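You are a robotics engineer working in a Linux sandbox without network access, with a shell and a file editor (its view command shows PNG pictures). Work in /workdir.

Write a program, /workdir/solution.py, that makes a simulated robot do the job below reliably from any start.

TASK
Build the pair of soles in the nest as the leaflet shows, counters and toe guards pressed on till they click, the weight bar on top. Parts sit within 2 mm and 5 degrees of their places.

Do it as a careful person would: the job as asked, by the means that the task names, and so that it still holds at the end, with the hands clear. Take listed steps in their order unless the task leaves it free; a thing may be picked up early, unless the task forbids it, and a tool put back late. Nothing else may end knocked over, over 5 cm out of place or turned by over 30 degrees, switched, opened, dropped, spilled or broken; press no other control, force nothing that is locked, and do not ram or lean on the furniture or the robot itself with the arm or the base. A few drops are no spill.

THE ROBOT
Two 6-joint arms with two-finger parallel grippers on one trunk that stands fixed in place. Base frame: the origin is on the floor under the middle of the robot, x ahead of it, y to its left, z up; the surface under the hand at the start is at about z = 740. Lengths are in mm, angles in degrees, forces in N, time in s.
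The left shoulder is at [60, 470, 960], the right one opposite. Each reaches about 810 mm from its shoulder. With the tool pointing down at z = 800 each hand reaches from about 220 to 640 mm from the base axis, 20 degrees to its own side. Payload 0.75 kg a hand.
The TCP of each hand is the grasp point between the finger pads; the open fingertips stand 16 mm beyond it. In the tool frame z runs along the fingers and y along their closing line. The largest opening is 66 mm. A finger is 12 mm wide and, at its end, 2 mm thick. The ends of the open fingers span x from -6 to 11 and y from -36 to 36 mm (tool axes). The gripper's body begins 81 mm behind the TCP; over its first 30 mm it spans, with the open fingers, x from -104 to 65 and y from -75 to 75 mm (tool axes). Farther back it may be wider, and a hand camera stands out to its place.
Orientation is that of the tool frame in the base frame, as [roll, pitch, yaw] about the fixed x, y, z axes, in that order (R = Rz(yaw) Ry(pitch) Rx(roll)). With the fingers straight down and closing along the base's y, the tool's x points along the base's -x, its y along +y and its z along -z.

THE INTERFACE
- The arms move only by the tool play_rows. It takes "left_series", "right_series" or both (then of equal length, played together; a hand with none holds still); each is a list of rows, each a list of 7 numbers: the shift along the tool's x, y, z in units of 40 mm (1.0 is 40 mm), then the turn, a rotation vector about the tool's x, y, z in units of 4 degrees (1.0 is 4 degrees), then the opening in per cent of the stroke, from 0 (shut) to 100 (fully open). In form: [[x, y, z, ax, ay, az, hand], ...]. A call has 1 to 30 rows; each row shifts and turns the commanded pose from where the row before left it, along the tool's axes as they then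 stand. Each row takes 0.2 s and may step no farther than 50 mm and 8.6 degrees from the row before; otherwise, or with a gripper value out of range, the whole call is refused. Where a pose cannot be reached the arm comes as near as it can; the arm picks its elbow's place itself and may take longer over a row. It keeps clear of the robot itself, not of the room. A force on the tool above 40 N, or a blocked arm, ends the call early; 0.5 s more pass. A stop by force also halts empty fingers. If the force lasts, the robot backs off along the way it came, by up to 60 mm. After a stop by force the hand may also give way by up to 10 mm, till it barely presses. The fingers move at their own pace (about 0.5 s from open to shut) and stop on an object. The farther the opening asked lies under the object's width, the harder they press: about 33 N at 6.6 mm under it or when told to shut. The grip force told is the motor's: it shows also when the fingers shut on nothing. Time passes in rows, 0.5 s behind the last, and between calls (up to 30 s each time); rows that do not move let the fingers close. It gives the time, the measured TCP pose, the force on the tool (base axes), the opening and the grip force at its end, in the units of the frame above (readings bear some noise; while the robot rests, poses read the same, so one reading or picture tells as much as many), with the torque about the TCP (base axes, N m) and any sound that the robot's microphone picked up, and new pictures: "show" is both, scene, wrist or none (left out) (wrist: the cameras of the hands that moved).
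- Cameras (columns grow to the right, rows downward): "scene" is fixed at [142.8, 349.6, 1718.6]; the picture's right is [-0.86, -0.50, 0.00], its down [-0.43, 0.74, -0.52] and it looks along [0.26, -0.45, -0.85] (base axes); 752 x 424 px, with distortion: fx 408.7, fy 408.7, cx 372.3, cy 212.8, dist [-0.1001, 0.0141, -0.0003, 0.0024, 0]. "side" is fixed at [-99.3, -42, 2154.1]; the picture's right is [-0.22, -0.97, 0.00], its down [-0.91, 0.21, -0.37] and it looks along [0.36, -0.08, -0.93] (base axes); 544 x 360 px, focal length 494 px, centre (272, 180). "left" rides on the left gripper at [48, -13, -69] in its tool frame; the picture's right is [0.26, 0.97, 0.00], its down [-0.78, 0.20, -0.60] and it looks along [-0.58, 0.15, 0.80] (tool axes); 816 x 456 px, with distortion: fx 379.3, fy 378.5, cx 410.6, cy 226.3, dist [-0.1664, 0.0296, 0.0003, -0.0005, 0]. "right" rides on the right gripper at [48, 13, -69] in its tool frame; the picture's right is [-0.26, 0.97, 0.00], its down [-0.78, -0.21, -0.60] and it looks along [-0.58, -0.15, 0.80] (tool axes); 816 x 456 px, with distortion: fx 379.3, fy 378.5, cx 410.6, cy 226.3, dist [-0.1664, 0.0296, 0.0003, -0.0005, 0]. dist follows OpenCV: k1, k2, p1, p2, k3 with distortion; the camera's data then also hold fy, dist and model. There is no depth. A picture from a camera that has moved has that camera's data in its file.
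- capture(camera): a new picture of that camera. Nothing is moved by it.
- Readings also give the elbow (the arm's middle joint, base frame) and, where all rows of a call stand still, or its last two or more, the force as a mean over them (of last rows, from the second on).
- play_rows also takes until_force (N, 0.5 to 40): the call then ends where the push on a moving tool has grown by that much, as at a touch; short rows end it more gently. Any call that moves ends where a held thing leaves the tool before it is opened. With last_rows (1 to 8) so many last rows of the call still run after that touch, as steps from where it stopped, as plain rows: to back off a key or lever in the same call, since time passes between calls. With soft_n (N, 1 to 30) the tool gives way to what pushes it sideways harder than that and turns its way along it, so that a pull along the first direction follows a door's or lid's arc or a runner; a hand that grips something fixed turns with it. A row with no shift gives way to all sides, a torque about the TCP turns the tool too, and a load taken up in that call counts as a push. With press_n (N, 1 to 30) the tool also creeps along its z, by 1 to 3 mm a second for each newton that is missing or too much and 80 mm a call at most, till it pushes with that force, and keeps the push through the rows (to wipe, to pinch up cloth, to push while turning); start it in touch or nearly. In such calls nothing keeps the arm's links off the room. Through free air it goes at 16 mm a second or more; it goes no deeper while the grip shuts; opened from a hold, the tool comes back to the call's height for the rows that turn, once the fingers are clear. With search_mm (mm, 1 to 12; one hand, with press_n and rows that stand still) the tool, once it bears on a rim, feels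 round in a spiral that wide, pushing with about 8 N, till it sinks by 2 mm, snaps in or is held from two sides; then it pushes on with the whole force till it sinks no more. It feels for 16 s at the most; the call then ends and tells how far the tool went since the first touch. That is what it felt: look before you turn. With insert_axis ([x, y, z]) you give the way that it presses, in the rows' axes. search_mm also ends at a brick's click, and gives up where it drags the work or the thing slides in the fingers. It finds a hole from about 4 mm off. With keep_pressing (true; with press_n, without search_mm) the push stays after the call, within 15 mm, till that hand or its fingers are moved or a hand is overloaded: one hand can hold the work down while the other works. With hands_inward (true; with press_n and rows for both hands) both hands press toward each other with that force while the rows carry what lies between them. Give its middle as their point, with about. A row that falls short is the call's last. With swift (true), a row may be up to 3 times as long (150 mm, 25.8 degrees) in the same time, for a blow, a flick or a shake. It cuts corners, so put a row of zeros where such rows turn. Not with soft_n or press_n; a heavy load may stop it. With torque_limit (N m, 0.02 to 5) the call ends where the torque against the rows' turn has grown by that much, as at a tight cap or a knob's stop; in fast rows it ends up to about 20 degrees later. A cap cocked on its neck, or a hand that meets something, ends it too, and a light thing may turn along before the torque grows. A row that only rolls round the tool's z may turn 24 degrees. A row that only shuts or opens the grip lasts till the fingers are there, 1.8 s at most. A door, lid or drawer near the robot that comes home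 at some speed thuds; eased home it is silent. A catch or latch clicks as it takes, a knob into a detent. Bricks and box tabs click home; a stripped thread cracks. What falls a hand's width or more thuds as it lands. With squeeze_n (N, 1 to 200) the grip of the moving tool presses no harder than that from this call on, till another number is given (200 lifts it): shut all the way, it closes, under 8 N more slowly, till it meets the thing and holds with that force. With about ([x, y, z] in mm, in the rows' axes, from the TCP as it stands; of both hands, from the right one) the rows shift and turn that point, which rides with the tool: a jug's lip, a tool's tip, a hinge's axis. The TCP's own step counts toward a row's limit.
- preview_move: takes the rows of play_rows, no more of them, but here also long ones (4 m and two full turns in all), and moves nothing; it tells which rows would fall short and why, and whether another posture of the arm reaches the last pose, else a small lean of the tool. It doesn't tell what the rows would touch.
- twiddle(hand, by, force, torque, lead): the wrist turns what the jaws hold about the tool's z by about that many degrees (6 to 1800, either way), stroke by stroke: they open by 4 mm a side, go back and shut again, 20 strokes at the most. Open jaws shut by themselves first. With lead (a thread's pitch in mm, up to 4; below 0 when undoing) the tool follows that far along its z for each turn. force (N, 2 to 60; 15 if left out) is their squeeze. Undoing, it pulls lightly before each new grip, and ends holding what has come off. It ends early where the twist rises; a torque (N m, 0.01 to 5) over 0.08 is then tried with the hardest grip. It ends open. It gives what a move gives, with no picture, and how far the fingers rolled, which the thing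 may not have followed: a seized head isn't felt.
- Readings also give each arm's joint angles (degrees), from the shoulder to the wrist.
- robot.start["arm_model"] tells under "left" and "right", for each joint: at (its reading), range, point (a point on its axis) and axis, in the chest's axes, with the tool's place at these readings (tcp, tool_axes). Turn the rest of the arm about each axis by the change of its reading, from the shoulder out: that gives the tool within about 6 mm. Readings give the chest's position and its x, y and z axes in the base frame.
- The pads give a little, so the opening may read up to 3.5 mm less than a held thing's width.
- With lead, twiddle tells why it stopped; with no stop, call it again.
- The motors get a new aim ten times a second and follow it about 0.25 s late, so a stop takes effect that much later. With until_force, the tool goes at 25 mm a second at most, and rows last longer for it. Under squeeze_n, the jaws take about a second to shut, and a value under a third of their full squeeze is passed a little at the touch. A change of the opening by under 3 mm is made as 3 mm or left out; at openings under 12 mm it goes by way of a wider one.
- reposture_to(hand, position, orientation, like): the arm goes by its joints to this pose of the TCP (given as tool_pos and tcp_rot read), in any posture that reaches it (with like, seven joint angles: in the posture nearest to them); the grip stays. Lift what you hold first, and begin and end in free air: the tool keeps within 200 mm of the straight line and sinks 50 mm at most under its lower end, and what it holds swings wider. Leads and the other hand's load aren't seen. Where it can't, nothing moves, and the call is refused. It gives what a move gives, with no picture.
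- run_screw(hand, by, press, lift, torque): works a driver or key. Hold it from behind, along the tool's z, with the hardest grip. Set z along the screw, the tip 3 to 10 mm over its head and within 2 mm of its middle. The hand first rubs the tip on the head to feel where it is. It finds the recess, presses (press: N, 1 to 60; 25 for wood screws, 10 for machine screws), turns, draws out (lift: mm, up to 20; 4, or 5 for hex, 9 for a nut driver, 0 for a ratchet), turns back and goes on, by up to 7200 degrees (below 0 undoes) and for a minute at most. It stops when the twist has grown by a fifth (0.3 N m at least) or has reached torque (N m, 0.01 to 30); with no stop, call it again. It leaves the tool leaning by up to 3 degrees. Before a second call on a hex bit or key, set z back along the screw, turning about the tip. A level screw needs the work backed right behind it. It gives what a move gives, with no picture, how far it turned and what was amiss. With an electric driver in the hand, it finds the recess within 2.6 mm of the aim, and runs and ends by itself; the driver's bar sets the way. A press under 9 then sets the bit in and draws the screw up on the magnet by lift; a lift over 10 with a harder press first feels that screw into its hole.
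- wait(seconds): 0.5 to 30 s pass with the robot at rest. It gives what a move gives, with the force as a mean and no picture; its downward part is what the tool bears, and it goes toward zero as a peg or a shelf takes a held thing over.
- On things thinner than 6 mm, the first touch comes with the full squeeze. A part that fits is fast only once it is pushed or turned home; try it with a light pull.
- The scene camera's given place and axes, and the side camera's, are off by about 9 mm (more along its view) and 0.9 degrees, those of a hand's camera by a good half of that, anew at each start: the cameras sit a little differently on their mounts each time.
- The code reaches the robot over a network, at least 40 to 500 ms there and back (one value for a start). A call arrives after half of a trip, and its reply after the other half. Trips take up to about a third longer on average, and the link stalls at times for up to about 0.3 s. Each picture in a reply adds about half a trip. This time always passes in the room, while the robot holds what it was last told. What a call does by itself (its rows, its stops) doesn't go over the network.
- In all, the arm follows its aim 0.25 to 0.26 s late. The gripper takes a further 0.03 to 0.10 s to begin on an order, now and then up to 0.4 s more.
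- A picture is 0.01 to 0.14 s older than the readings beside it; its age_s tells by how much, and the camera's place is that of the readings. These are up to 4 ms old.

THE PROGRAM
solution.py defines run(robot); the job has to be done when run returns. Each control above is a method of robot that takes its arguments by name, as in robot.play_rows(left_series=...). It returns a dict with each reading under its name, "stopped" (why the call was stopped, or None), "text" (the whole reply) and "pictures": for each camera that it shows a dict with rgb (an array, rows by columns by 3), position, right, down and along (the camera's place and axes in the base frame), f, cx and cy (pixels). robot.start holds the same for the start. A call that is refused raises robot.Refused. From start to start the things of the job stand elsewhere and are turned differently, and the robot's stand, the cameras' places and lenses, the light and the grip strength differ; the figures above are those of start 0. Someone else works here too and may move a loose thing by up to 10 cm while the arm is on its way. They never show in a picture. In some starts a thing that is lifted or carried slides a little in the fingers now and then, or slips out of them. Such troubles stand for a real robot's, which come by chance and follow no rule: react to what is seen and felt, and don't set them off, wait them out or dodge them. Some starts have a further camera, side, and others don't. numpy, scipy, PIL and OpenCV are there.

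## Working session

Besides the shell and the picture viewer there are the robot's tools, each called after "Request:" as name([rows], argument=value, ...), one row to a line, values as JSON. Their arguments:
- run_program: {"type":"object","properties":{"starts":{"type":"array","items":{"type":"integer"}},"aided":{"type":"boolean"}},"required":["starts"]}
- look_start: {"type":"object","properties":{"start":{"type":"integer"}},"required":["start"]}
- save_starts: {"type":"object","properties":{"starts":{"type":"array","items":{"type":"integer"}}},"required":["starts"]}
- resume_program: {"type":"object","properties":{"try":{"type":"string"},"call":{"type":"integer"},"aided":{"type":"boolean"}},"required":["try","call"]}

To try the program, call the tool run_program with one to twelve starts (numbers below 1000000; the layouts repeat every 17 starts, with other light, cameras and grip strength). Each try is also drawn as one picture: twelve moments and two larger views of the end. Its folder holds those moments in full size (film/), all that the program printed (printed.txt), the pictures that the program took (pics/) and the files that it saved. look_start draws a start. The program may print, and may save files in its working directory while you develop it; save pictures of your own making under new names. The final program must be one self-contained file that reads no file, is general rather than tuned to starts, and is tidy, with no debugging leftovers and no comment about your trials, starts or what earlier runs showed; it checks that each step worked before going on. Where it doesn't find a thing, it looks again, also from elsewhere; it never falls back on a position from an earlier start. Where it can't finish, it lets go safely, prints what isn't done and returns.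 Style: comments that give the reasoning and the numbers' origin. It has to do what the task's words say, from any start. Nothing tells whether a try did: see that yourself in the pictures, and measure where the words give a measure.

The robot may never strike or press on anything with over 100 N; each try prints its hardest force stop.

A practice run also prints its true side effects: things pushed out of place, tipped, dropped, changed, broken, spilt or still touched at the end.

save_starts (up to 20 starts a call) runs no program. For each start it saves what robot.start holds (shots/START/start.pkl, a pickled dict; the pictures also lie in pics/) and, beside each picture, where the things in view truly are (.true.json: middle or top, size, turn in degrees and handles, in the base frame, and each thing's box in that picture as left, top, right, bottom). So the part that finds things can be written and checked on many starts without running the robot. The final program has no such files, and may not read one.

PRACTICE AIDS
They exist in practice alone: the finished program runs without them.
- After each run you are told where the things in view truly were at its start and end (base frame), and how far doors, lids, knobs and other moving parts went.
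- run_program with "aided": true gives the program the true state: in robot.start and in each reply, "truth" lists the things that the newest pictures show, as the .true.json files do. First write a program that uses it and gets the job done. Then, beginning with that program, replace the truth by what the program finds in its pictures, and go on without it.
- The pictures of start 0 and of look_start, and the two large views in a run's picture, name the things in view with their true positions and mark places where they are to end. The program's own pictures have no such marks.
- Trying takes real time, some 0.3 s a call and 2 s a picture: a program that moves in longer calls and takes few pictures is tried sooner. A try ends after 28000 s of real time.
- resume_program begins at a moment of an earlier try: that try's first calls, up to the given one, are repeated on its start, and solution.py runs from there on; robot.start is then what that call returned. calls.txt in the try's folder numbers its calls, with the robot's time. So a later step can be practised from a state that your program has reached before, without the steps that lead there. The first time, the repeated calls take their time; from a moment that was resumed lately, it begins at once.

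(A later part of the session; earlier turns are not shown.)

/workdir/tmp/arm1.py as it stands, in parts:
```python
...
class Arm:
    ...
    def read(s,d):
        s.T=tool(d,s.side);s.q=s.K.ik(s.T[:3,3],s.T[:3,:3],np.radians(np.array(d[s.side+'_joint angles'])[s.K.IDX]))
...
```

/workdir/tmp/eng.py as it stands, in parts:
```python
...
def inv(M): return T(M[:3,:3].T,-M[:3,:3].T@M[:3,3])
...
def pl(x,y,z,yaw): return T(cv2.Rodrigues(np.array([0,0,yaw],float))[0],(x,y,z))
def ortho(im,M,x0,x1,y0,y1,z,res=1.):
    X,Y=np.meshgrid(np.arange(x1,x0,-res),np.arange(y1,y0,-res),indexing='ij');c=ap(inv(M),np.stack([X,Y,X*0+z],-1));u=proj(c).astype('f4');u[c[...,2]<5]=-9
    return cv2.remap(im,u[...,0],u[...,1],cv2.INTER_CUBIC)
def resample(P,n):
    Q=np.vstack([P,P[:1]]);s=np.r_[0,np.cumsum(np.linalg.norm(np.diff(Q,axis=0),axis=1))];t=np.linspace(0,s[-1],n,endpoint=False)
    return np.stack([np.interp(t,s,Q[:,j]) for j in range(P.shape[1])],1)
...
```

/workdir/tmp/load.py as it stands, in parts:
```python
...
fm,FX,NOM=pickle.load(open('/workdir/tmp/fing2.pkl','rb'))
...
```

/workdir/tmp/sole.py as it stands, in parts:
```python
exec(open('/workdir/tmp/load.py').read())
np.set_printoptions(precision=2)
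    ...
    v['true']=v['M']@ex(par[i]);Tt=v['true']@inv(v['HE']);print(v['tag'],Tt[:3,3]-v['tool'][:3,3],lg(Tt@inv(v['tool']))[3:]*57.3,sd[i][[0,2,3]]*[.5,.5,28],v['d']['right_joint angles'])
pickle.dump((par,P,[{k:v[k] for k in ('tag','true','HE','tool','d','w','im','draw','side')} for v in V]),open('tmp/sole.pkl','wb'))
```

View /workdir/tmp/a.png

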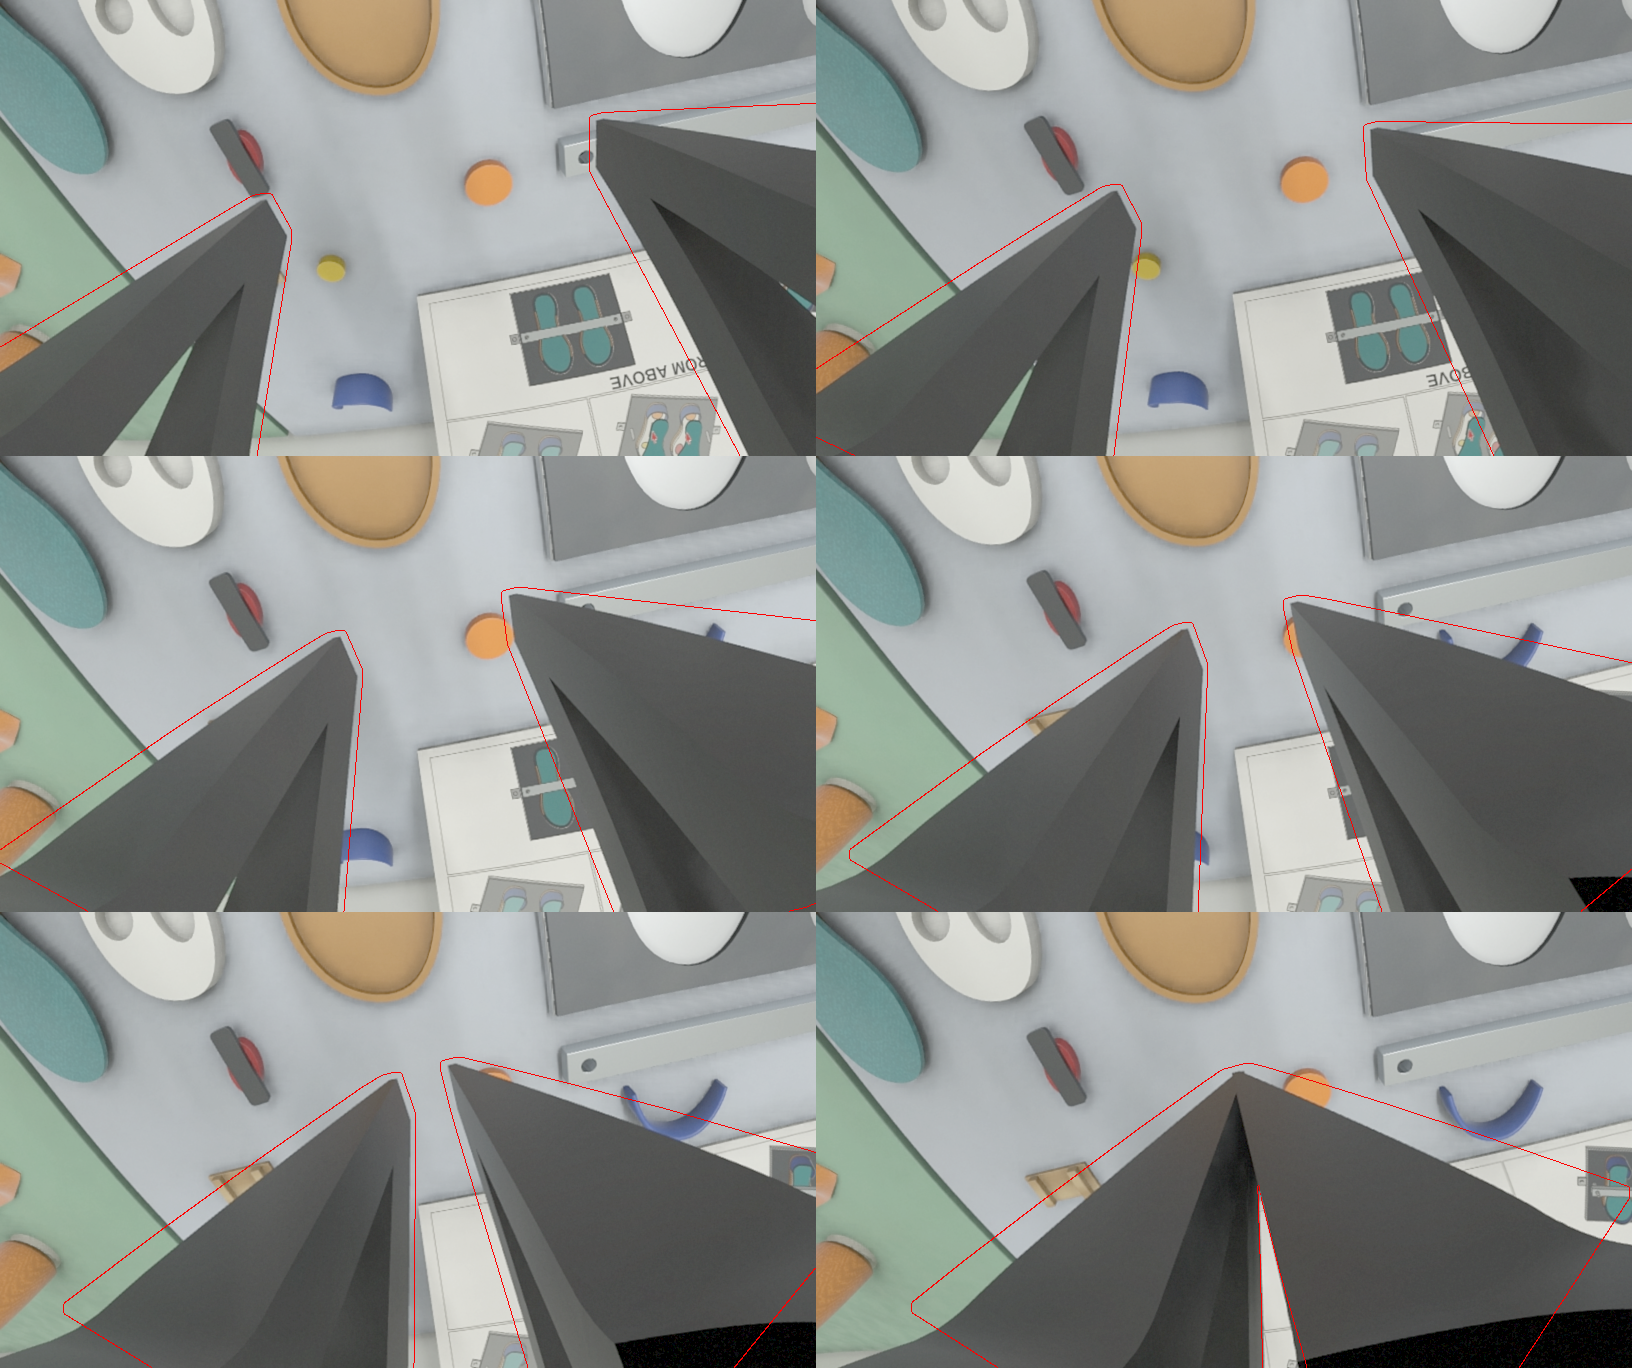

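```bash
mkdir -p /workdir/src; cd /workdir; cat > tmp/o.py <<'E'
exec(open('/workdir/tmp/load.py').read())
par,B,V=pickle.load(open('tmp/sole.pkl','rb'))
from scipy.interpolate import CubicSpline
cs=CubicSpline(np.arange(161),np.vstack([B,B[:1]]),bc_type='periodic');D=cs(np.linspace(0,160,4000,endpoint=False))
Q=np.round(resample(D,32),1);import textwrap
print('\n'.join(textwrap.wrap(', '.join('(%.1f,_%.1f)'%tuple(q) for q in Q),92)).replace('_',' '))
print(np.round(NOM['left'],4).tolist(),np.round(NOM['right'],4).tolist())
ims=[]
for v in V:
    if v['tag'] in('nest','bar'):
        M=inv(pl(*par['nest'][:2],0,par['nest'][2]))@v['true']
        ims.append(ortho(v['im'],M,-130,180,-165,165,751.6,.6))
print(len(ims))
ims=[ims[i] for i in (2,3,4,5,8,9)]
cv2.imwrite('tmp/a.png',np.vstack([np.hstack(ims[:3]),np.hstack(ims[3:6])])[...,::-1])
E
python tmp/o.py
```

```text
(-95.6, 1.1), (-93.0, -12.5), (-82.2, -21.2), (-68.5, -24.1), (-54.4, -24.4),
(-40.3, -24.3), (-26.3, -24.2), (-12.2, -24.9), (1.8, -26.4), (15.7, -28.7), (29.4, -32.0),
(43.3, -34.2), (57.3, -33.4), (70.8, -29.3), (82.7, -22.0), (91.4, -11.0), (95.5, 2.4),
(92.5, 15.9), (82.3, 25.4), (69.4, 31.0), (55.6, 33.7), (41.6, 33.8), (27.9, 30.8),
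(14.7, 25.7), (1.8, 20.2), (-12.0, 17.6), (-26.1, 17.7), (-39.9, 20.3), (-53.6, 23.7),
(-67.6, 25.0), (-81.4, 22.8), (-92.6, 14.6)
[[0.2559, -0.7758, -0.5767, 47.7795], [0.9667, 0.2053, 0.1527, -12.6288], [-0.0, -0.5966, 0.8025, -69.0112], [0.0, 0.0, 0.0, 1.0]] [[-0.2561, -0.7758, -0.5766, 47.7844], [0.9667, -0.2053, -0.153, 12.8054], [0.0003, -0.5966, 0.8025, -69.0479], [0.0, 0.0, 0.0, 1.0]]
11
```

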